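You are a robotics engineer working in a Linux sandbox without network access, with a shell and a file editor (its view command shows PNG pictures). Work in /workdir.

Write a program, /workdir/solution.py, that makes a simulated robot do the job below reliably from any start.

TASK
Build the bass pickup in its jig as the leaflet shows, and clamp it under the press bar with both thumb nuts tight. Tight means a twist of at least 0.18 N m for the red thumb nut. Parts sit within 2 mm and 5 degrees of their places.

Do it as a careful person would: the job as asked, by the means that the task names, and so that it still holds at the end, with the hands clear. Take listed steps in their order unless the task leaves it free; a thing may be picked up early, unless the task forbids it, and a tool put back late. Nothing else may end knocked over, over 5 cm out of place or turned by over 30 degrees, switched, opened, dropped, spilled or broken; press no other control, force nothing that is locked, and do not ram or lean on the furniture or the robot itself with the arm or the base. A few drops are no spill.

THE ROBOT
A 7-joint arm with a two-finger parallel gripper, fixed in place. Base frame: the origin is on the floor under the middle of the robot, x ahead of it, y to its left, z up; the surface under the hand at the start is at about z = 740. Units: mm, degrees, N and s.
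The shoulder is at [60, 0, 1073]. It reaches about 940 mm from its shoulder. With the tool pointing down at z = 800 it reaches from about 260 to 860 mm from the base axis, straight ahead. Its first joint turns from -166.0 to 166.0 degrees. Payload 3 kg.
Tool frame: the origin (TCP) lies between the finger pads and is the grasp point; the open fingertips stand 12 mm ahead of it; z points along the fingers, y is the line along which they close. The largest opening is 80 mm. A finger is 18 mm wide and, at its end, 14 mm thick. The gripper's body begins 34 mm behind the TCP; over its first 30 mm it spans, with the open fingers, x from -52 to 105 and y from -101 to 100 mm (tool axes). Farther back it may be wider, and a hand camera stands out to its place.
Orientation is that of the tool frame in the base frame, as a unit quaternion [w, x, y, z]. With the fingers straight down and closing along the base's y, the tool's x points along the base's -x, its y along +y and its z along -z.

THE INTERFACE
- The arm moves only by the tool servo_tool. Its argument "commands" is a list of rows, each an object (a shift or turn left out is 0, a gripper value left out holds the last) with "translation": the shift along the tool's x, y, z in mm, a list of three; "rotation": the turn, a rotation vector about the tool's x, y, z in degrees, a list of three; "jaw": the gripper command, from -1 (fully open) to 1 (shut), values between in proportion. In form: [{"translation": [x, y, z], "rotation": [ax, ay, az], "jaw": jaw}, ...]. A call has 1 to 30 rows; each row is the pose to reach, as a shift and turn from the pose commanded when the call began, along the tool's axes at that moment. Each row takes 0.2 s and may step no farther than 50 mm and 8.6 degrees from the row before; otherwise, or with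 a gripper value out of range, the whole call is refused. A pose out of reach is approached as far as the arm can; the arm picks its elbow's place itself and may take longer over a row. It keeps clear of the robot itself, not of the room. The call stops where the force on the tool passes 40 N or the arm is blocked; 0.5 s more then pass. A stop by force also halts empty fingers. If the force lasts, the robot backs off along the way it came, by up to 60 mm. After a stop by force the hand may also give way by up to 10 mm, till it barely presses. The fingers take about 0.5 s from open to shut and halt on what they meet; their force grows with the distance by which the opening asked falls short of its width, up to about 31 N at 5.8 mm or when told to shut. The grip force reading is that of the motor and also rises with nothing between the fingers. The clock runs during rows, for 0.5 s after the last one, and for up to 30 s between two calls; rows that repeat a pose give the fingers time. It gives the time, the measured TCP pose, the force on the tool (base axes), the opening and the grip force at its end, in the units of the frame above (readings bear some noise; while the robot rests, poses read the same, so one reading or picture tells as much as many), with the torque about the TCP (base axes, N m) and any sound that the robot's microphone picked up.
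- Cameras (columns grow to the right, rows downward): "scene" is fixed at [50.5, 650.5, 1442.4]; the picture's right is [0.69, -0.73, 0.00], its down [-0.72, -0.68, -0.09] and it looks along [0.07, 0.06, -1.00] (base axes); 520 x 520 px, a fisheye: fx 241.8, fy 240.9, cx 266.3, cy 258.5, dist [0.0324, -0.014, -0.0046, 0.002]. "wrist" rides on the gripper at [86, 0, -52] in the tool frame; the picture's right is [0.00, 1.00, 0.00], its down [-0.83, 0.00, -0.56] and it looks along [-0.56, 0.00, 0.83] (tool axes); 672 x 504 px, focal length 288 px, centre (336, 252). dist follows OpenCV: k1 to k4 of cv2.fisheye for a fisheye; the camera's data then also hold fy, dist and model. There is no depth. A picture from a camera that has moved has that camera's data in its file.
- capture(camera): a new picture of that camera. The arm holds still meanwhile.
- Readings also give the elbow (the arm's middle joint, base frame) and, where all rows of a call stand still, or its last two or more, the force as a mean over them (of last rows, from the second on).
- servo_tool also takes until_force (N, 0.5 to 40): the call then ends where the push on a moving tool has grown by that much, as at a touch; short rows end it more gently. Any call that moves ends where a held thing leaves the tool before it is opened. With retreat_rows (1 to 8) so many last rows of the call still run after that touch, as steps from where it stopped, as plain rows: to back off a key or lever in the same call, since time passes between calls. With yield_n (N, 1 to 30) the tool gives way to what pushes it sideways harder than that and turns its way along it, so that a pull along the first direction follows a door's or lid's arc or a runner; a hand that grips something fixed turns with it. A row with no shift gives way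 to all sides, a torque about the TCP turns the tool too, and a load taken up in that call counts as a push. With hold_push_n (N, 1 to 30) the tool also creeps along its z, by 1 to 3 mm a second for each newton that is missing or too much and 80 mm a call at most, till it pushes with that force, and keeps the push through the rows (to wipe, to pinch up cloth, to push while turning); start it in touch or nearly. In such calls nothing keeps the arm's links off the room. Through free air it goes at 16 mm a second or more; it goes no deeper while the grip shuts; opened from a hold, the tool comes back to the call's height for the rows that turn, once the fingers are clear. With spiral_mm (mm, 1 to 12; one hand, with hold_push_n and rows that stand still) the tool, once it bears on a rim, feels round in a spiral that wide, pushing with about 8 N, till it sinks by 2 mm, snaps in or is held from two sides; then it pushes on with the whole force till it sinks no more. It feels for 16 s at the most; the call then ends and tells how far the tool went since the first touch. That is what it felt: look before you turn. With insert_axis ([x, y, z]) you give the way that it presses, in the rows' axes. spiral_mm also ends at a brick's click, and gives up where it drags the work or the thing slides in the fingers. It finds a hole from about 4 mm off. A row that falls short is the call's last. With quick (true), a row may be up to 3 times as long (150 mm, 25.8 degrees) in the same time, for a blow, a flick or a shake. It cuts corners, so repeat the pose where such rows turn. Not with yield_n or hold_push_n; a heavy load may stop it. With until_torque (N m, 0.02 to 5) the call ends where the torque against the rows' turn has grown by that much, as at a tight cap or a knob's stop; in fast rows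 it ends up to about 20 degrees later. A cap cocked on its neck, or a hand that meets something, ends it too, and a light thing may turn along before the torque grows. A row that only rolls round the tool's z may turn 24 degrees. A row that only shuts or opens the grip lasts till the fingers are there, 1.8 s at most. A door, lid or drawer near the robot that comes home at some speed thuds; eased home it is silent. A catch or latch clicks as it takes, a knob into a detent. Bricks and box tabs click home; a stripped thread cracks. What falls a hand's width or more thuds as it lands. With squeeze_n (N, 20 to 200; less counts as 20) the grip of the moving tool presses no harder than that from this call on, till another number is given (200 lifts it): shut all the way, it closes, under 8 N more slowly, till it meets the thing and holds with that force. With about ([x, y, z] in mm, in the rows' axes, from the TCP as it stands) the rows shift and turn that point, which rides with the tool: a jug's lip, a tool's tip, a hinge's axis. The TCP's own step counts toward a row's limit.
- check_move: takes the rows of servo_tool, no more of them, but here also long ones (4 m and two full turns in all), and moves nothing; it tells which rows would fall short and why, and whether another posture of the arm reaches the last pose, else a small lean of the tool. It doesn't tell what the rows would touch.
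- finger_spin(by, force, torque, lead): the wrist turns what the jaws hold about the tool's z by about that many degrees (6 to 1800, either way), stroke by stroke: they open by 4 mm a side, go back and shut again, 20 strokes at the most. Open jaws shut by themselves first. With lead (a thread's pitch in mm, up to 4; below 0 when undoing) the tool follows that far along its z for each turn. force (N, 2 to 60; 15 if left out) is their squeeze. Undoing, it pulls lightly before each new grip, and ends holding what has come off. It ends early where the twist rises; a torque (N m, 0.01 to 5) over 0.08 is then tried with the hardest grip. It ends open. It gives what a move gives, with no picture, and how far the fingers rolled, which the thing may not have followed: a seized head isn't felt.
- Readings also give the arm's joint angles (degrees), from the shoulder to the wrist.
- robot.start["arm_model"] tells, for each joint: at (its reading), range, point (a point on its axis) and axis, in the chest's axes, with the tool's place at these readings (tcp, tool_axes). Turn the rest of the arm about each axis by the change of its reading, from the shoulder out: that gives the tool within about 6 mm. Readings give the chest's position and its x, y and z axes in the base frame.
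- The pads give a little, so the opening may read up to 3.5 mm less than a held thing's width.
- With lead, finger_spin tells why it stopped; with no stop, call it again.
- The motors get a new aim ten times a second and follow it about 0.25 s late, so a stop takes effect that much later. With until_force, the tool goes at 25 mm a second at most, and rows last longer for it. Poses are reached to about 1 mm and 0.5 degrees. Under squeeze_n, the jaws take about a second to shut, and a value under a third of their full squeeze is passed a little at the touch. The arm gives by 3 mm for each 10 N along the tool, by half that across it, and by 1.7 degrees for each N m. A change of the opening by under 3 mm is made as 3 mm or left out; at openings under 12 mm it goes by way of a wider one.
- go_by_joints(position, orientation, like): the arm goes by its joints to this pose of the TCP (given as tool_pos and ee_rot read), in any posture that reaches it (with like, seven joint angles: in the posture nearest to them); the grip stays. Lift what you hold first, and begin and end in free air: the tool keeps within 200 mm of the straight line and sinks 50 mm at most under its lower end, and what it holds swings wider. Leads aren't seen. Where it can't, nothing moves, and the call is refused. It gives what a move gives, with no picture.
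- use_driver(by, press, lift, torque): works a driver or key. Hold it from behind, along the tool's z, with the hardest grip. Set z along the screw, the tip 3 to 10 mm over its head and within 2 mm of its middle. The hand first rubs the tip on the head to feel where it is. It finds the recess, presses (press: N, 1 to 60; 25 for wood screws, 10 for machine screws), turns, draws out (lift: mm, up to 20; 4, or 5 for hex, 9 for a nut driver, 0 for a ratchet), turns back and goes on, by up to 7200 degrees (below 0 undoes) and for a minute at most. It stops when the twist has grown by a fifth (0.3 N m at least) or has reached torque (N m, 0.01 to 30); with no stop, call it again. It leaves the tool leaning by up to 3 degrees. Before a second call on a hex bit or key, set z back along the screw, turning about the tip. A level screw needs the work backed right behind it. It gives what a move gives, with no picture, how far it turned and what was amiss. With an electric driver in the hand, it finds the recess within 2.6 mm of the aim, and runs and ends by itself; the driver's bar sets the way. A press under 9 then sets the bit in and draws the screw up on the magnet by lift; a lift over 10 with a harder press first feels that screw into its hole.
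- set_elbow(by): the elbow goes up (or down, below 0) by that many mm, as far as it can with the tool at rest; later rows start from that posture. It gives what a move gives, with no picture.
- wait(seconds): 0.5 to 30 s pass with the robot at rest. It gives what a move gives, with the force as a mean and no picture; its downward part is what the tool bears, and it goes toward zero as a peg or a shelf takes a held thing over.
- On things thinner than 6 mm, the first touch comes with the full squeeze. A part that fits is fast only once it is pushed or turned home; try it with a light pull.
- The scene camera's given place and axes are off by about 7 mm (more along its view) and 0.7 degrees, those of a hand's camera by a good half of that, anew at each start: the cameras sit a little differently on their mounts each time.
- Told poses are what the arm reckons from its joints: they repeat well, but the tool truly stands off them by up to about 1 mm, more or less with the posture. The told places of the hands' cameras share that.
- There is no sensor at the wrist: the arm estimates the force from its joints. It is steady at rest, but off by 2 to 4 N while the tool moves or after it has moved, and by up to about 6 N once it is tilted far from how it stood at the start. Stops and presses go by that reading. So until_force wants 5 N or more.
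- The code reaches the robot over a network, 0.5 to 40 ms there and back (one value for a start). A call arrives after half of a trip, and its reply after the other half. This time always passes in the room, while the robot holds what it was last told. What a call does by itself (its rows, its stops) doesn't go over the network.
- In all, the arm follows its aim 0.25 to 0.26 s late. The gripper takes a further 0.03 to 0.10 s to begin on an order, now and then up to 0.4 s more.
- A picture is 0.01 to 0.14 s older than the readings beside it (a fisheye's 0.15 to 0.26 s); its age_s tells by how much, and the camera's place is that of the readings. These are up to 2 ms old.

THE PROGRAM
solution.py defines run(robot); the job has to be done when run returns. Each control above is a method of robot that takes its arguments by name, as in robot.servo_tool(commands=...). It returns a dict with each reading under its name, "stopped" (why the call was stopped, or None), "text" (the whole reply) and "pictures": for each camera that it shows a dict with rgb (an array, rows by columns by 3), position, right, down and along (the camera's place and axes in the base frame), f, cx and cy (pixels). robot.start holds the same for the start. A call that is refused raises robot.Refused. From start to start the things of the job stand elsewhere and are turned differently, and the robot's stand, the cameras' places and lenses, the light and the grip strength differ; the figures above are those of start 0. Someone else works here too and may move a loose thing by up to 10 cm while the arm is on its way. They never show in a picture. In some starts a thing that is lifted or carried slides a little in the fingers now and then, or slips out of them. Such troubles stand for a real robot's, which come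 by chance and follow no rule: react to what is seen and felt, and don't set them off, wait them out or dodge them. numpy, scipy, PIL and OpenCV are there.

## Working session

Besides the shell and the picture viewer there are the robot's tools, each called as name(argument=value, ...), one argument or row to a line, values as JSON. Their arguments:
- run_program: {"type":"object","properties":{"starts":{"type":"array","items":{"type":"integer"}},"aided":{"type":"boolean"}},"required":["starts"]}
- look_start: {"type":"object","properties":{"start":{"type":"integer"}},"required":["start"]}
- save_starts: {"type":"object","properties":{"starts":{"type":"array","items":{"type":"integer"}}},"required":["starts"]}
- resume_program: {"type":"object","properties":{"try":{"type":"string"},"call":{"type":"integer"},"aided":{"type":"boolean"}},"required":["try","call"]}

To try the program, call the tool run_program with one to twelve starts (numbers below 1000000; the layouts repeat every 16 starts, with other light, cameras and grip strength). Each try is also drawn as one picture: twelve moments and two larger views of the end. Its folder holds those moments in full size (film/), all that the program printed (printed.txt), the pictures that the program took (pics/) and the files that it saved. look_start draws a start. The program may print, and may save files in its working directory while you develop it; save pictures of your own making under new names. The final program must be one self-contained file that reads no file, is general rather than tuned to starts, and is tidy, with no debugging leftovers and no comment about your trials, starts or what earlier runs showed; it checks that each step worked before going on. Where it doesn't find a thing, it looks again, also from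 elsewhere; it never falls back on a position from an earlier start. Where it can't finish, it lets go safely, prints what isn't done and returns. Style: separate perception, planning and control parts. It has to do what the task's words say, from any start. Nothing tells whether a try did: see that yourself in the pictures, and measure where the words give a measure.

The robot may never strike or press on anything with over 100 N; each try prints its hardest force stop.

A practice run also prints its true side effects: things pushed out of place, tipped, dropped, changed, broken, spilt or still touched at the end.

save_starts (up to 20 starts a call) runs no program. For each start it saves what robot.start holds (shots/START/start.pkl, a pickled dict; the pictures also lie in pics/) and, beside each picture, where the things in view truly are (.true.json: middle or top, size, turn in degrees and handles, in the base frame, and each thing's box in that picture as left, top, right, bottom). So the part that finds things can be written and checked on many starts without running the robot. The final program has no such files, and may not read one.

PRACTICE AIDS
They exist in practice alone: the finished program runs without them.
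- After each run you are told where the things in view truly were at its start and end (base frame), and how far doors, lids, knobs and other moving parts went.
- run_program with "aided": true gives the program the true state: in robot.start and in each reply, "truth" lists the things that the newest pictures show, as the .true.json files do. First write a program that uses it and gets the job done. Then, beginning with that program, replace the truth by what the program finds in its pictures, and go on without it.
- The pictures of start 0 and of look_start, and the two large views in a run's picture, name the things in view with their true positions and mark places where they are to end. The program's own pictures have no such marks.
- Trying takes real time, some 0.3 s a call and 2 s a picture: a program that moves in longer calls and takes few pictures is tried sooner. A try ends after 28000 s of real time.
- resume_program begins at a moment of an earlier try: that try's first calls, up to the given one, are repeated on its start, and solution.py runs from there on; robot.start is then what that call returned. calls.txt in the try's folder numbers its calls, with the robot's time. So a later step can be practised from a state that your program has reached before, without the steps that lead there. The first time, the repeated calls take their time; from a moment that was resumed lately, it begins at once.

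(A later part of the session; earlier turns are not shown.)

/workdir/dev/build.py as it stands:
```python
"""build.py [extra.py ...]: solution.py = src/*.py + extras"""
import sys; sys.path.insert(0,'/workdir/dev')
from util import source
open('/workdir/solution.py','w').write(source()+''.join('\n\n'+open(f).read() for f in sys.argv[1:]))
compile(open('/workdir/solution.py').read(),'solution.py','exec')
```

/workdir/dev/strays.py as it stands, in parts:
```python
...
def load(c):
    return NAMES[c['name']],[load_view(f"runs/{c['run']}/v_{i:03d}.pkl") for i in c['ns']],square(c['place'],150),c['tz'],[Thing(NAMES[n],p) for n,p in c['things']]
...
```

run_program(
  starts=[145,146,147,148,149,150,151,152,153,154,155,156],
)

```text
start 145: the program ran to its end; ended at 834 s after 402 calls; force stops 0; side effects: none; picture: runs/030_start145/film.png
truly, at the start (base frame, mm): brass baseplate middle [714.0, 432.0, 746.0], turned 144.0 degrees; wound coil middle [458.0, 174.0, 747.0], turned -67.0 degrees; wound coil middle [720.0, 231.0, 747.0], turned 94.0 degrees; rod magnet middle [435.0, 77.0, 749.0], turned -83.0 degrees; rod magnet middle [633.0, -180.0, 749.0], turned -119.0 degrees; rod magnet middle [579.0, 316.0, 749.0], turned -26.0 degrees; rod magnet middle [586.0, -137.0, 749.0], turned -7.0 degrees; rod magnet middle [696.0, -257.0, 749.0], turned 19.0 degrees; rod magnet middle [697.0, -87.0, 749.0], turned 35.0 degrees; rod magnet middle [743.0, -68.0, 749.0], turned 117.0 degrees; rod magnet middle [436.0, -197.0, 749.0], turned -33.0 degrees; pickup cover shell middle [571.0, 530.0, 748.0], turned -131.0 degrees; press bar middle [852.0, -150.0, 746.0], turned -160.0 degrees; red thumb nut middle [494.0, -9.0, 747.0],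 turned -170.0 degrees; red thumb nut middle [553.0, 188.0, 747.0], turned -84.0 degrees; magnet holder middle [610.0, -25.0, 748.0], turned -90.0 degrees
truly, at the end (base frame, mm): brass baseplate middle [645.0, 200.0, 762.0], turned 90.0 degrees; pickup cover shell middle [646.0, 200.0, 767.0], turned -90.0 degrees; press bar middle [645.0, 200.0, 784.0], turned -90.0 degrees; red thumb nut middle [645.0, 132.0, 798.0], turned 175.0 degrees; red thumb nut middle [645.0, 268.0, 798.0], turned -32.0 degrees; plate rest middle [585.0, 400.0, 745.0], turned -90.0 degrees; pickup leaflet middle [927.0, 252.0, 873.0], turned -89.0 degrees; magnet holder middle [610.0, -25.0, 748.0], turned -90.0 degrees
A thumb nut is tight at about 0.39 N m.
A thumb nut is tight at about 0.42 N m.
The pickup is built and clamped.

start 146: the program ran to its end; ended at 847 s after 426 calls; force stops 0; side effects: none; picture: runs/030_start146/film.png
truly, at the start (base frame, mm): brass baseplate middle [583.0, 414.0, 753.0], turned 154.0 degrees; wound coil middle [734.0, 192.0, 747.0], turned -63.0 degrees; wound coil middle [531.0, 161.0, 747.0], turned 131.0 degrees; rod magnet middle [441.0, -26.0, 749.0], turned -19.0 degrees; rod magnet middle [682.0, 64.0, 749.0], turned -28.0 degrees; rod magnet middle [530.0, 259.0, 749.0], turned -159.0 degrees; rod magnet middle [748.0, 72.0, 749.0], turned 46.0 degrees; rod magnet middle [578.0, 280.0, 749.0], turned 143.0 degrees; rod magnet middle [383.0, 17.0, 749.0], turned -82.0 degrees; rod magnet middle [601.0, 85.0, 749.0], turned 20.0 degrees; rod magnet middle [494.0, -69.0, 749.0], turned 33.0 degrees; pickup cover shell middle [710.0, 498.0, 748.0], turned 109.0 degrees; press bar middle [891.0, -81.0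, 746.0], turned -163.0 degrees; red thumb nut middle [619.0, -221.0, 747.0], turned -34.0 degrees; red thumb nut middle [704.0, -103.0, 747.0], turned 26.0 degrees; plate rest middle [626.0, 415.0, 745.0], turned -103.0 degrees
truly, at the end (base frame, mm): brass baseplate middle [645.0, 200.0, 762.0], turned 90.0 degrees; pickup cover shell middle [645.0, 200.0, 767.0], turned 90.0 degrees; press bar middle [645.0, 201.0, 784.0], turned -90.0 degrees; red thumb nut middle [645.0, 132.0, 798.0], turned -14.0 degrees; red thumb nut middle [645.0, 268.0, 798.0], turned 23.0 degrees; pickup leaflet middle [897.0, 257.0, 873.0], turned -95.0 degrees; plate rest middle [626.0, 415.0, 745.0], turned -103.0 degrees; magnet holder middle [610.0, -25.0, 748.0], turned -90.0 degrees
A thumb nut is tight at about 0.42 N m.
A thumb nut is tight at about 0.38 N m.
The pickup is built and clamped.

start 147: the program ran to its end; ended at 1256 s after 756 calls; force stops 0; side effects: none; picture: runs/030_start147/film.png
truly, at the start (base frame, mm): brass baseplate middle [457.0, 257.0, 746.0], turned -97.0 degrees; wound coil middle [712.0, 493.0, 747.0], turned -90.0 degrees; wound coil middle [444.0, 512.0, 747.0], turned -110.0 degrees; rod magnet middle [751.0, 394.0, 749.0], turned 77.0 degrees; rod magnet middle [724.0, 292.0, 749.0], turned 79.0 degrees; rod magnet middle [492.0, 175.0, 749.0], turned -50.0 degrees; rod magnet middle [599.0, 189.0, 749.0], turned -31.0 degrees; rod magnet middle [788.0, 42.0, 749.0], turned -4.0 degrees; rod magnet middle [773.0, 281.0, 749.0], turned 111.0 degrees; rod magnet middle [592.0, 417.0, 749.0], turned 165.0 degrees; pickup cover shell middle [567.0, 636.0, 748.0], turned 155.0 degrees; press bar middle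 [718.0, 65.0, 746.0], turned -104.0 degrees; red thumb nut middle [648.0, -89.0, 747.0], turned 119.0 degrees; red thumb nut middle [475.0, 77.0, 747.0], turned 46.0 degrees; plate rest middle [585.0, 500.0, 745.0], turned -90.0 degrees
truly, at the end (base frame, mm): brass baseplate middle [645.0, 300.0, 762.0], turned -90.0 degrees; pickup cover shell middle [645.0, 301.0, 767.0], turned 90.0 degrees; press bar middle [645.0, 300.0, 784.0], turned -90.0 degrees; red thumb nut middle [645.0, 232.0, 798.0], turned 128.0 degrees; red thumb nut middle [645.0, 368.0, 798.0], turned 36.0 degrees; pickup leaflet middle [910.0, 372.0, 873.0], turned -88.0 degrees; plate rest middle [585.0, 500.0, 745.0], turned -90.0 degrees; magnet holder middle [610.0, 75.0, 748.0], turned -90.0 degrees
A thumb nut is tight at about 0.40 N m.
A thumb nut is tight at about 0.33 N m.
The pickup is built and clamped.

start 148: the program ran to its end; ended at 1163 s after 689 calls; force stops 0; side effects: none; picture: runs/030_start148/film.png
truly, at the start (base frame, mm): brass baseplate middle [498.0, 496.0, 746.0], turned -141.0 degrees; wound coil middle [753.0, 505.0, 747.0], turned -37.0 degrees; wound coil middle [548.0, 358.0, 747.0], turned 39.0 degrees; rod magnet middle [616.0, 273.0, 749.0], turned -154.0 degrees; rod magnet middle [785.0, 293.0, 749.0], turned 82.0 degrees; rod magnet middle [608.0, -11.0, 749.0], turned -98.0 degrees; rod magnet middle [614.0, 220.0, 749.0], turned -113.0 degrees; rod magnet middle [729.0, 218.0, 749.0], turned 114.0 degrees; rod magnet middle [542.0, 261.0, 749.0], turned -29.0 degrees; rod magnet middle [574.0, 162.0, 749.0], turned -127.0 degrees; rod magnet middle [804.0, 371.0, 749.0], turned 171.0 degrees; press bar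 middle [780.0, 149.0, 746.0], turned -87.0 degrees; red thumb nut middle [510.0, 71.0, 747.0], turned -108.0 degrees; red thumb nut middle [845.0, -19.0, 747.0], turned -58.0 degrees
truly, at the end (base frame, mm): brass baseplate middle [695.0, 350.0, 762.0], turned -90.0 degrees; pickup cover shell middle [696.0, 350.0, 767.0], turned 90.0 degrees; press bar middle [695.0, 350.0, 784.0], turned -90.0 degrees; red thumb nut middle [695.0, 418.0, 798.0], turned -131.0 degrees; red thumb nut middle [695.0, 282.0, 798.0], turned -61.0 degrees; pickup leaflet middle [942.0, 399.0, 873.0], turned -85.0 degrees; plate rest middle [635.0, 550.0, 745.0], turned -90.0 degrees; magnet holder middle [660.0, 125.0, 748.0], turned -90.0 degrees
A thumb nut is tight at about 0.26 N m.
A thumb nut is tight at about 0.44 N m.
The pickup is built and clamped.

start 149: the program ran to its end; ended at 954 s after 486 calls; force stops 0; side effects: none; picture: runs/030_start149/film.png
truly, at the start (base frame, mm): brass baseplate middle [437.0, 684.0, 746.0], turned -18.0 degrees; wound coil middle [437.0, 379.0, 747.0], turned -41.0 degrees; wound coil middle [333.0, 480.0, 747.0], turned -16.0 degrees; rod magnet middle [540.0, 572.0, 749.0], turned -74.0 degrees; rod magnet middle [686.0, 488.0, 749.0], turned -16.0 degrees; rod magnet middle [717.0, 522.0, 749.0], turned 19.0 degrees; rod magnet middle [521.0, 426.0, 749.0], turned -37.0 degrees; rod magnet middle [589.0, 580.0, 749.0], turned -3.0 degrees; rod magnet middle [819.0, 78.0, 749.0], turned -24.0 degrees; rod magnet middle [736.0, 406.0, 749.0], turned 18.0 degrees; rod magnet middle [731.0, 132.0, 749.0], turned -127.0 degrees; pickup cover shell middle [233.0, 692.0, 748.0], turned -162.0 degrees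; press bar middle [493.0, 210.0, 746.0], turned 145.0 degrees; red thumb nut middle [867.0, 216.0, 747.0], turned -125.0 degrees; red thumb nut middle [788.0, 316.0, 747.0], turned -32.0 degrees; plate rest middle [414.0, 555.0, 745.0], turned -45.0 degrees
truly, at the end (base frame, mm): brass baseplate middle [598.0, 456.0, 762.0], turned -45.0 degrees; pickup cover shell middle [598.0, 457.0, 767.0], turned 135.0 degrees; press bar middle [598.0, 456.0, 784.0], turned 135.0 degrees; red thumb nut middle [646.0, 408.0, 798.0], turned -85.0 degrees; red thumb nut middle [549.0, 504.0, 798.0], turned 14.0 degrees; pickup leaflet middle [765.0, 668.0, 873.0], turned -48.0 degrees; plate rest middle [414.0, 555.0, 745.0], turned -45.0 degrees; magnet holder middle [732.0, 272.0, 748.0], turned -45.0 degrees
Trying again: a move fell short (stopped in row 4: the held thing left the tool; the commanded pose is now the measured one).
A thumb nut is tight at about 0.36 N m.
A thumb nut is tight at about 0.34 N m.
The pickup is built and clamped.

start 150: the program ran to its end; ended at 880 s after 425 calls; force stops 0; side effects: none; picture: runs/030_start150/film.png
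truly, at the start (base frame, mm): brass baseplate middle [509.0, 302.0, 746.0], turned -169.0 degrees; wound coil middle [553.0, 393.0, 747.0], turned 143.0 degrees; wound coil middle [798.0, 405.0, 747.0], turned 68.0 degrees; rod magnet middle [660.0, -9.0, 749.0], turned 86.0 degrees; rod magnet middle [730.0, -86.0, 749.0], turned 82.0 degrees; rod magnet middle [787.0, 200.0, 749.0], turned -29.0 degrees; rod magnet middle [614.0, 288.0, 749.0], turned -129.0 degrees; rod magnet middle [793.0, 274.0, 749.0], turned 168.0 degrees; rod magnet middle [794.0, 331.0, 749.0], turned 164.0 degrees; rod magnet middle [598.0, 85.0, 749.0], turned 124.0 degrees; pickup cover shell middle [594.0, 672.0, 748.0], turned -73.0 degrees; press bar middle [530.0, 115.0, 746.0], turned -62.0 degrees; red thumb nut middle [753.0, -34.0, 747.0], turned -11.0 degrees; red thumb nut middle [788.0, 50.0, 747.0], turned 69.0 degrees
truly, at the end (base frame, mm): brass baseplate middle [695.0, 350.0, 762.0], turned 90.0 degrees; pickup cover shell middle [696.0, 350.0, 767.0], turned -90.0 degrees; press bar middle [695.0, 350.0, 784.0], turned -90.0 degrees; red thumb nut middle [695.0, 282.0, 798.0], turned -9.0 degrees; red thumb nut middle [695.0, 418.0, 798.0], turned 59.0 degrees; pickup leaflet middle [956.0, 303.0, 873.0], turned -96.0 degrees; plate rest middle [635.0, 550.0, 745.0], turned -90.0 degrees; magnet holder middle [660.0, 125.0, 748.0], turned -90.0 degrees
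Trying again: the fingers met something beside the magnet.
A thumb nut is tight at about 0.38 N m.
A thumb nut is tight at about 0.40 N m.
The pickup is built and clamped.

start 151: the program ran to its end; ended at 1021 s after 515 calls; force stops 0; side effects: none; picture: runs/030_start151/film.png
truly, at the start (base frame, mm): brass baseplate middle [71.0, 747.0, 746.0], turned 139.0 degrees; wound coil middle [547.0, 649.0, 747.0], turned 94.0 degrees; wound coil middle [351.0, 507.0, 747.0], turned 88.0 degrees; rod magnet middle [340.0, 680.0, 749.0], turned -163.0 degrees; rod magnet middle [629.0, 592.0, 749.0], turned -20.0 degrees; rod magnet middle [491.0, 389.0, 749.0], turned 176.0 degrees; rod magnet middle [651.0, 328.0, 749.0], turned -164.0 degrees; rod magnet middle [619.0, 632.0, 749.0], turned 24.0 degrees; rod magnet middle [429.0, 429.0, 749.0], turned -168.0 degrees; rod magnet middle [467.0, 404.0, 749.0], turned 64.0 degrees; rod magnet middle [650.0, 271.0, 749.0], turned 158.0 degrees; pickup cover shell middle [199.0, 657.0, 748.0], turned 122.0 degrees; press bar middle [718.0, 490.0, 746.0], turned -50.0 degrees; red thumb nut middle [541.0, 296.0, 747.0], turned -13.0 degrees; red thumb nut middle [748.0, 333.0, 747.0], turned 89.0 degrees; magnet holder middle [590.0, 414.0, 748.0], turned -45.0 degrees
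truly, at the end (base frame, mm): pickup cover shell middle [457.0, 597.0, 767.0], turned 135.0 degrees; press bar middle [457.0, 598.0, 784.0], turned -45.0 degrees; red thumb nut middle [408.0, 646.0, 798.0], turned -9.0 degrees; red thumb nut middle [504.0, 549.0, 798.0], turned 114.0 degrees; pickup leaflet middle [642.0, 796.0, 873.0], turned -47.0 degrees; plate rest middle [272.0, 697.0, 745.0], turned -45.0 degrees; magnet holder middle [590.0, 414.0, 748.0], turned -45.0 degrees
A thumb nut is tight at about 0.30 N m.
A thumb nut is tight at about 0.35 N m.
The pickup is built and clamped.

start 152: the program ran to its end; ended at 844 s after 393 calls; force stops 0; side effects: none; picture: runs/030_start152/film.png
truly, at the start (base frame, mm): brass baseplate middle [492.0, 285.0, 746.0], turned 14.0 degrees; wound coil middle [745.0, 399.0, 747.0], turned 98.0 degrees; wound coil middle [512.0, 464.0, 747.0], turned 152.0 degrees; rod magnet middle [526.0, 135.0, 749.0], turned 28.0 degrees; rod magnet middle [723.0, 251.0, 749.0], turned 98.0 degrees; rod magnet middle [517.0, -50.0, 749.0], turned 178.0 degrees; rod magnet middle [678.0, -35.0, 749.0], turned 158.0 degrees; rod magnet middle [603.0, -17.0, 749.0], turned -65.0 degrees; rod magnet middle [498.0, 370.0, 749.0], turned -165.0 degrees; rod magnet middle [511.0, 19.0, 749.0], turned 109.0 degrees; rod magnet middle [725.0, 189.0, 749.0], turned 41.0 degrees; pickup cover shell middle [466.0, 564.0, 748.0], turned 31.0 degrees; press bar middle [790.0, -79.0, 746.0], turned 87.0 degrees; red thumb nut middle [584.0, 235.0, 747.0], turned 124.0 degrees; red thumb nut middle [475.0, 113.0, 747.0], turned -9.0 degrees
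truly, at the end (base frame, mm): brass baseplate middle [645.0, 350.0, 762.0], turned 90.0 degrees; pickup cover shell middle [646.0, 350.0, 767.0], turned -90.0 degrees; press bar middle [645.0, 350.0, 784.0], turned 90.0 degrees; red thumb nut middle [645.0, 418.0, 798.0], turned 137.0 degrees; red thumb nut middle [645.0, 282.0, 798.0], turned -36.0 degrees; pickup leaflet middle [898.0, 417.0, 873.0], turned -85.0 degrees; plate rest middle [585.0, 550.0, 745.0], turned -90.0 degrees; magnet holder middle [610.0, 125.0, 748.0], turned -90.0 degrees
A thumb nut is tight at about 0.39 N m.
A thumb nut is tight at about 0.35 N m.
The pickup is built and clamped.

start 153: the program ran to its end; ended at 1016 s after 564 calls; force stops 0; side effects: none; picture: runs/030_start153/film.png
truly, at the start (base frame, mm): brass baseplate middle [599.0, 457.0, 753.0], turned -125.0 degrees; wound coil middle [751.0, 540.0, 747.0], turned 88.0 degrees; wound coil middle [452.0, 469.0, 747.0], turned -24.0 degrees; rod magnet middle [579.0, -40.0, 749.0], turned -50.0 degrees; rod magnet middle [469.0, 61.0, 749.0], turned 159.0 degrees; rod magnet middle [718.0, 209.0, 749.0], turned 142.0 degrees; rod magnet middle [514.0, 10.0, 749.0], turned 155.0 degrees; rod magnet middle [510.0, 168.0, 749.0], turned -160.0 degrees; rod magnet middle [743.0, 359.0, 749.0], turned 81.0 degrees; rod magnet middle [735.0, 63.0, 749.0], turned 131.0 degrees; rod magnet middle [550.0, 292.0, 749.0], turned -175.0 degrees; pickup cover shell middle [639.0, 633.0, 748.0], turned -49.0 degrees; press bar middle [789.0, -5.0, 746.0], turned 167.0 degrees; red thumb nut middle [518.0, 236.0, 747.0], turned -84.0 degrees; red thumb nut middle [709.0, -91.0, 747.0], turned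 -141.0 degrees; plate rest middle [584.0, 517.0, 745.0], turned -88.0 degrees
truly, at the end (base frame, mm): brass baseplate middle [645.0, 300.0, 762.0], turned -90.0 degrees; pickup cover shell middle [645.0, 300.0, 767.0], turned -90.0 degrees; press bar middle [645.0, 301.0, 784.0], turned -90.0 degrees; red thumb nut middle [645.0, 368.0, 798.0], turned -150.0 degrees; red thumb nut middle [645.0, 232.0, 798.0], turned -135.0 degrees; pickup leaflet middle [902.0, 363.0, 873.0], turned -95.0 degrees; magnet holder middle [610.0, 75.0, 748.0], turned -90.0 degrees; plate rest middle [584.0, 517.0, 745.0], turned -88.0 degrees
A thumb nut is tight at about 0.28 N m.
A thumb nut is tight at about 0.36 N m.
The pickup is built and clamped.

start 154: the program ran to its end; ended at 906 s after 466 calls; force stops 0; side effects: none; picture: runs/030_start154/film.png
truly, at the start (base frame, mm): brass baseplate middle [714.0, 425.0, 746.0], turned -30.0 degrees; wound coil middle [697.0, 304.0, 747.0], turned -174.0 degrees; wound coil middle [732.0, 233.0, 747.0], turned -38.0 degrees; rod magnet middle [741.0, -103.0, 749.0], turned 27.0 degrees; rod magnet middle [633.0, -244.0, 749.0], turned 23.0 degrees; rod magnet middle [559.0, 138.0, 749.0], turned -42.0 degrees; rod magnet middle [674.0, -44.0, 749.0], turned 55.0 degrees; rod magnet middle [830.0, -164.0, 749.0], turned 77.0 degrees; rod magnet middle [472.0, 178.0, 749.0], turned -48.0 degrees; rod magnet middle [544.0, 24.0, 749.0], turned 139.0 degrees; rod magnet middle [406.0, -103.0, 749.0], turned 67.0 degrees; pickup cover shell middle [570.0, 434.0, 748.0], turned -143.0 degrees; press bar middle [810.0, -241.0, 746.0], turned -9.0 degrees; red thumb nut middle [446.0, -282.0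, 747.0], turned 177.0 degrees; red thumb nut middle [750.0, 10.0, 747.0], turned -13.0 degrees; plate rest middle [585.0, 300.0, 745.0], turned -90.0 degrees
truly, at the end (base frame, mm): brass baseplate middle [645.0, 100.0, 762.0], turned -90.0 degrees; pickup cover shell middle [644.0, 100.0, 767.0], turned -90.0 degrees; press bar middle [645.0, 101.0, 784.0], turned 90.0 degrees; red thumb nut middle [645.0, 32.0, 798.0], turned -147.0 degrees; red thumb nut middle [645.0, 168.0, 798.0], turned 30.0 degrees; pickup leaflet middle [887.0, 84.0, 873.0], turned -91.0 degrees; plate rest middle [585.0, 300.0, 745.0], turned -90.0 degrees; magnet holder middle [610.0, -125.0, 748.0], turned -90.0 degrees
A thumb nut is tight at about 0.32 N m.
A thumb nut is tight at about 0.40 N m.
The pickup is built and clamped.

start 155: the program ran to its end; ended at 1089 s after 556 calls; force stops 0; side effects: none; picture: runs/030_start155/film.png
truly, at the start (base frame, mm): brass baseplate middle [763.0, 479.0, 746.0], turned -60.0 degrees; wound coil middle [733.0, 246.0, 747.0], turned -36.0 degrees; wound coil middle [615.0, 504.0, 747.0], turned 87.0 degrees; rod magnet middle [814.0, -208.0, 749.0], turned 163.0 degrees; rod magnet middle [680.0, -185.0, 749.0], turned -65.0 degrees; rod magnet middle [541.0, -16.0, 749.0], turned 38.0 degrees; rod magnet middle [615.0, -125.0, 749.0], turned 64.0 degrees; rod magnet middle [747.0, 0.0, 749.0], turned -67.0 degrees; rod magnet middle [697.0, 109.0, 749.0], turned 111.0 degrees; rod magnet middle [466.0, -102.0, 749.0], turned 98.0 degrees; pickup cover shell middle [525.0, 229.0, 748.0], turned 124.0 degrees; press bar middle [701.0, 5.0, 746.0], turned -92.0 degrees; red thumb nut middle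 [442.0, 175.0, 747.0], turned 8.0 degrees; red thumb nut middle [426.0, -24.0, 747.0], turned 143.0 degrees; magnet holder middle [610.0, -25.0, 748.0], turned -90.0 degrees
truly, at the end (base frame, mm): brass baseplate middle [645.0, 200.0, 762.0], turned -90.0 degrees; pickup cover shell middle [645.0, 200.0, 767.0], turned 90.0 degrees; press bar middle [645.0, 201.0, 784.0], turned -90.0 degrees; red thumb nut middle [645.0, 268.0, 798.0], turned -16.0 degrees; red thumb nut middle [645.0, 132.0, 798.0], turned 145.0 degrees; pickup leaflet middle [895.0, 140.0, 873.0], turned -89.0 degrees; plate rest middle [585.0, 400.0, 745.0], turned -90.0 degrees; magnet holder middle [610.0, -25.0, 748.0], turned -90.0 degrees
Trying again: a move fell short (stopped in row 5: the held thing left the tool; the commanded pose is now the measured one).
Trying again: a move fell short (stopped in row 3: the held thing left the tool; the commanded pose is now the measured one).
A thumb nut is tight at about 0.41 N m.
A thumb nut is tight at about 0.26 N m.
The pickup is built and clamped.

start 156: the program ran to its end; ended at 1392 s after 694 calls; force stops 0; side effects: none; picture: runs/030_start156/film.png
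truly, at the start (base frame, mm): brass baseplate middle [570.0, 385.0, 754.0], turned -180.0 degrees; wound coil middle [550.0, 217.0, 747.0], turned -75.0 degrees; wound coil middle [747.0, 521.0, 747.0], turned 47.0 degrees; rod magnet middle [723.0, 248.0, 749.0], turned -52.0 degrees; rod magnet middle [563.0, 285.0, 749.0], turned -78.0 degrees; rod magnet middle [689.0, 78.0, 749.0], turned -162.0 degrees; rod magnet middle [698.0, -172.0, 749.0], turned -172.0 degrees; rod magnet middle [733.0, 294.0, 749.0], turned 33.0 degrees; rod magnet middle [673.0, -116.0, 749.0], turned -20.0 degrees; rod magnet middle [765.0, 273.0, 749.0], turned 32.0 degrees; rod magnet middle [420.0, -43.0, 749.0], turned -28.0 degrees; pickup cover shell middle [502.0, 592.0, 748.0], turned 41.0 degrees; press bar middle [747.0, 91.0, 746.0], turned -93.0 degrees; red thumb nut middle [530.0, 136.0, 747.0], turned -40.0 degrees; red thumb nut middle [455.0, 142.0, 747.0], turned 117.0 degrees; magnet holder middle [610.0, -25.0, 748.0], turned -90.0 degrees
truly, at the end (base frame, mm): brass baseplate middle [645.0, 200.0, 762.0], turned -90.0 degrees; pickup cover shell middle [645.0, 201.0, 767.0], turned 90.0 degrees; press bar middle [645.0, 200.0, 784.0], turned -90.0 degrees; red thumb nut middle [645.0, 268.0, 798.0], turned -25.0 degrees; red thumb nut middle [645.0, 132.0, 798.0], turned 85.0 degrees; pickup leaflet middle [887.0, 243.0, 873.0], turned -90.0 degrees; magnet holder middle [610.0, -25.0, 748.0], turned -90.0 degrees; plate rest middle [597.0, 431.0, 745.0], turned -96.0 degrees
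Trying again: a move fell short (stopped in row 12: the held thing left the tool; the commanded pose is now the measured one).
Trying again: a move fell short (stopped in row 10: the held thing left the tool; the commanded pose is now the measured one).
Trying again: a move fell short (stopped in row 4: the held thing left the tool; the commanded pose is now the measured one).
Trying again: a move fell short (stopped in row 14: the held thing left the tool; the commanded pose is now the measured one).
A thumb nut is tight at about 0.33 N m.
A thumb nut is tight at about 0.49 N m.
The pickup is built and clamped.
```

View /workdir/runs/030_start156/film.png

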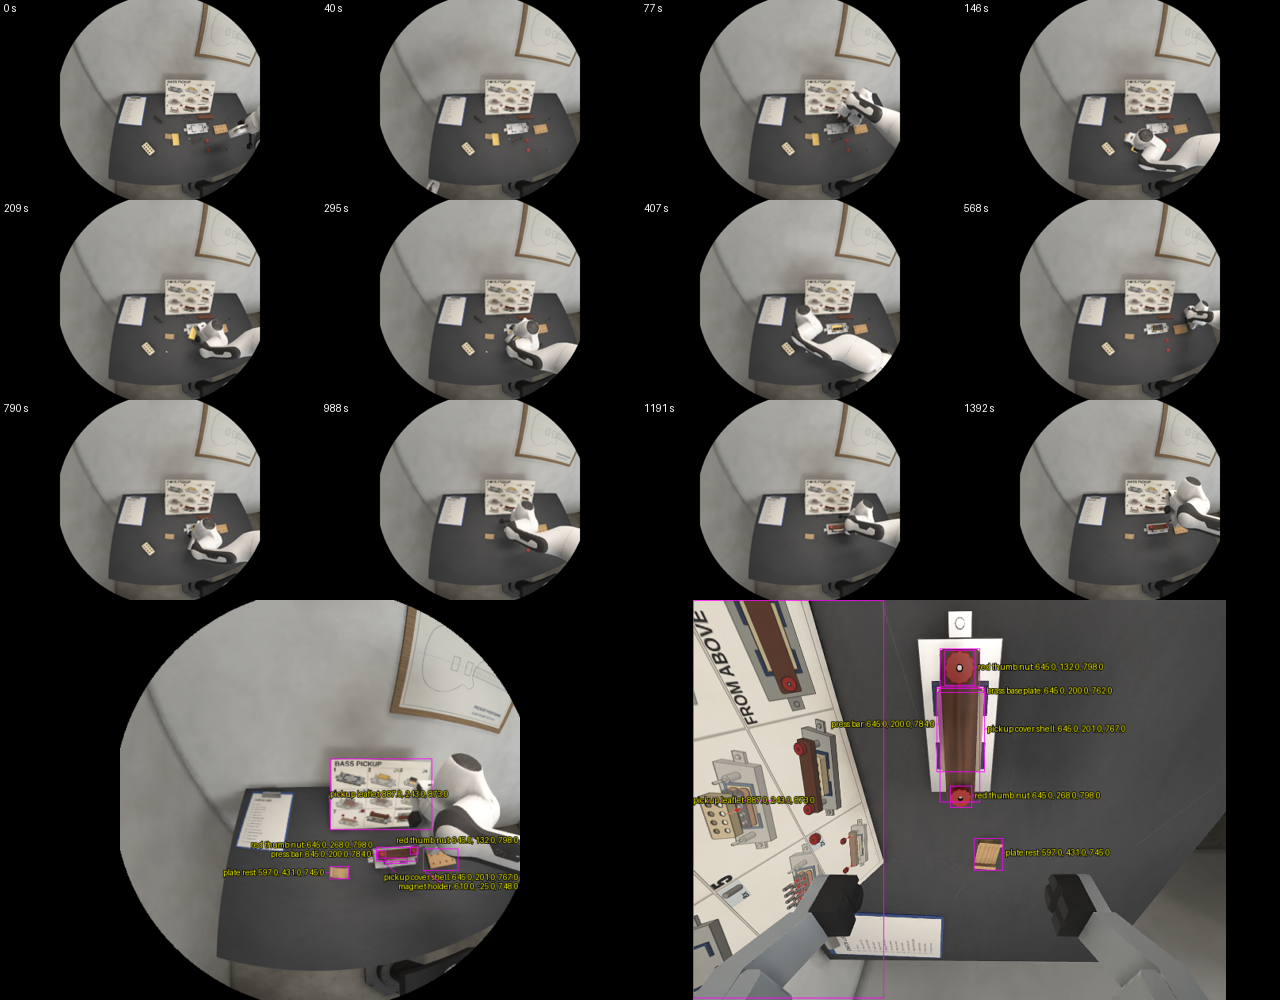

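```bash
cd /workdir; grep -n "log(\|pickle\|open(" solution.py; ls runs/030_start150/pics | wc -l; python3 dev/build.py dev/dbg.py
```

```text
558:        top = np.log(cv2.GaussianBlur(view.sample(np.dstack([u, v])), (0, 0), 0.8) + 25)
727:    red, green, blue = np.median([np.log(np.median(top, 0) + 10) - np.log(np.median(ring, 0) + 10)
236
```

run_program(
  starts=[150],
)

```text
start 150: the program ran to its end; ended at 862 s after 421 calls; force stops 0; side effects: none; picture: runs/031_start150/film.png
truly, at the start (base frame, mm): brass baseplate middle [509.0, 302.0, 746.0], turned -169.0 degrees; wound coil middle [553.0, 393.0, 747.0], turned 143.0 degrees; wound coil middle [798.0, 405.0, 747.0], turned 68.0 degrees; rod magnet middle [660.0, -9.0, 749.0], turned 86.0 degrees; rod magnet middle [730.0, -86.0, 749.0], turned 82.0 degrees; rod magnet middle [787.0, 200.0, 749.0], turned -29.0 degrees; rod magnet middle [614.0, 288.0, 749.0], turned -129.0 degrees; rod magnet middle [793.0, 274.0, 749.0], turned 168.0 degrees; rod magnet middle [794.0, 331.0, 749.0], turned 164.0 degrees; rod magnet middle [598.0, 85.0, 749.0], turned 124.0 degrees; pickup cover shell middle [594.0, 672.0, 748.0], turned -73.0 degrees; press bar middle [530.0, 115.0, 746.0], turned -62.0 degrees; red thumb nut middle [753.0, -34.0, 747.0], turned -11.0 degrees; red thumb nut middle [788.0, 50.0, 747.0], turned 69.0 degrees
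truly, at the end (base frame, mm): brass baseplate middle [695.0, 350.0, 762.0], turned 90.0 degrees; pickup cover shell middle [695.0, 350.0, 767.0], turned -90.0 degrees; press bar middle [695.0, 350.0, 784.0], turned -90.0 degrees; red thumb nut middle [695.0, 282.0, 798.0], turned -8.0 degrees; red thumb nut middle [695.0, 418.0, 798.0], turned 58.0 degrees; pickup leaflet middle [956.0, 303.0, 873.0], turned -96.0 degrees; plate rest middle [635.0, 550.0, 745.0], turned -90.0 degrees; magnet holder middle [660.0, 125.0, 748.0], turned -90.0 degrees
A thumb nut is tight at about 0.48 N m.
A thumb nut is tight at about 0.39 N m.
The pickup is built and clamped.
real time 749 s, 421 calls, 111 pictures
```

```bash
cd /workdir; python3 dev/build.py; cmp solution.py dev/final_a.py && echo final build restored; ls runs/030_start150/pics | sed -n 1,4p; python3 - <<'EOF'
import json,glob,numpy as np
fs=sorted(glob.glob('runs/030_start150/pics/*wrist*.json'))
d=json.load(open(fs[5])); print(list(d))
for f in fs[36:100]:
    d=json.load(open(f)); p=np.array(d['position']); r,dn,a=(np.array(d[k]) for k in ('right','down','along'))
    x=-0.83*dn-0.56*a; z=-0.56*dn+0.83*a; tcp=p-86*x+52*z
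    print(f.split('/')[-1][:3],tcp.round().astype(int).tolist(),int(round(np.degrees(np.arccos(np.clip(-z[2],-1,1))))),end=' | ')
EOF
```

```text
final build restored
000_scene.json
000_scene.png
000_wrist.json
000_wrist.png
['position', 'right', 'down', 'along', 'f', 'cx', 'cy', 'age_s']
113 [785, 374, 785] 21 | 115 [785, 374, 759] 21 | 120 [786, 373, 789] 21 | 127 [740, 200, 780] 0 | 130 [741, 197, 762] 0 | 133 [740, 197, 791] 0 | 137 [705, 349, 797] 0 | 143 [706, 350, 808] 0 | 145 [614, 289, 780] 0 | 149 [615, 287, 764] 0 | 153 [613, 289, 793] 0 | 156 [684, 321, 800] 0 | 161 [683, 320, 814] 0 | 163 [792, 274, 779] 0 | 166 [793, 274, 764] 0 | 171 [792, 273, 793] 0 | 174 [684, 340, 800] 0 | 178 [683, 340, 814] 0 | 181 [787, 199, 781] 0 | 188 [786, 200, 931] 0 | 190 [786, 200, 930] 0 | 193 [787, 200, 932] 0 | 195 [787, 199, 931] 0 | 197 [786, 200, 780] 0 | 199 [787, 201, 765] 0 | 204 [786, 200, 793] 0 | 207 [683, 358, 801] 0 | 212 [684, 359, 814] 0 | 215 [797, 105, 780] 0 | 217 [797, 106, 764] 0 | 220 [797, 106, 793] 0 | 223 [683, 378, 799] 0 | 230 [684, 378, 814] 0 | 232 [597, 85, 779] 0 | 235 [598, 84, 763] 0 | 238 [598, 85, 792] 0 | 242 [706, 320, 800] 0 | 246 [705, 320, 813] 0 | 248 [659, -10, 780] 0 | 252 [659, -9, 764] 0 | 255 [659, -8, 793] 0 | 259 [706, 339, 800] 0 | 263 [705, 340, 814] 0 | 265 [728, -87, 781] 0 | 268 [730, -85, 765] 0 | 273 [730, -85, 794] 0 | 277 [705, 359, 801] 0 | 281 [705, 359, 813] 0 | 283 [793, 331, 781] 9 | 285 [792, 331, 757] 9 | 289 [793, 332, 786] 10 | 296 [780, 260, 780] 0 | 300 [780, 258, 764] 0 | 305 [780, 259, 793] 0 | 308 [706, 377, 800] 0 | 315 [705, 377, 814] 0 | 317 [599, 647, 787] 21 | 320 [601, 648, 764] 22 | 323 [600, 648, 793] 22 | 330 [560, 580, 780] 0 | 333 [560, 581, 760] 0 | 337 [560, 580, 788] 0 | 340 [694, 349, 800]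 0 | 347 [694, 349, 810] 0 | 
```

```bash
cd /workdir; python3 dev/build.py; cmp solution.py dev/final_a.py && echo same; wc solution.py; ls runs | tail -20
```

```text
same
 1888 11501 93466 solution.py
029_start138
029_start139
029_start140
029_start141
029_start142
029_start143
029_start144
030_start145
030_start146
030_start147
030_start148
030_start149
030_start150
030_start151
030_start152
030_start153
030_start154
030_start155
030_start156
031_start150
```

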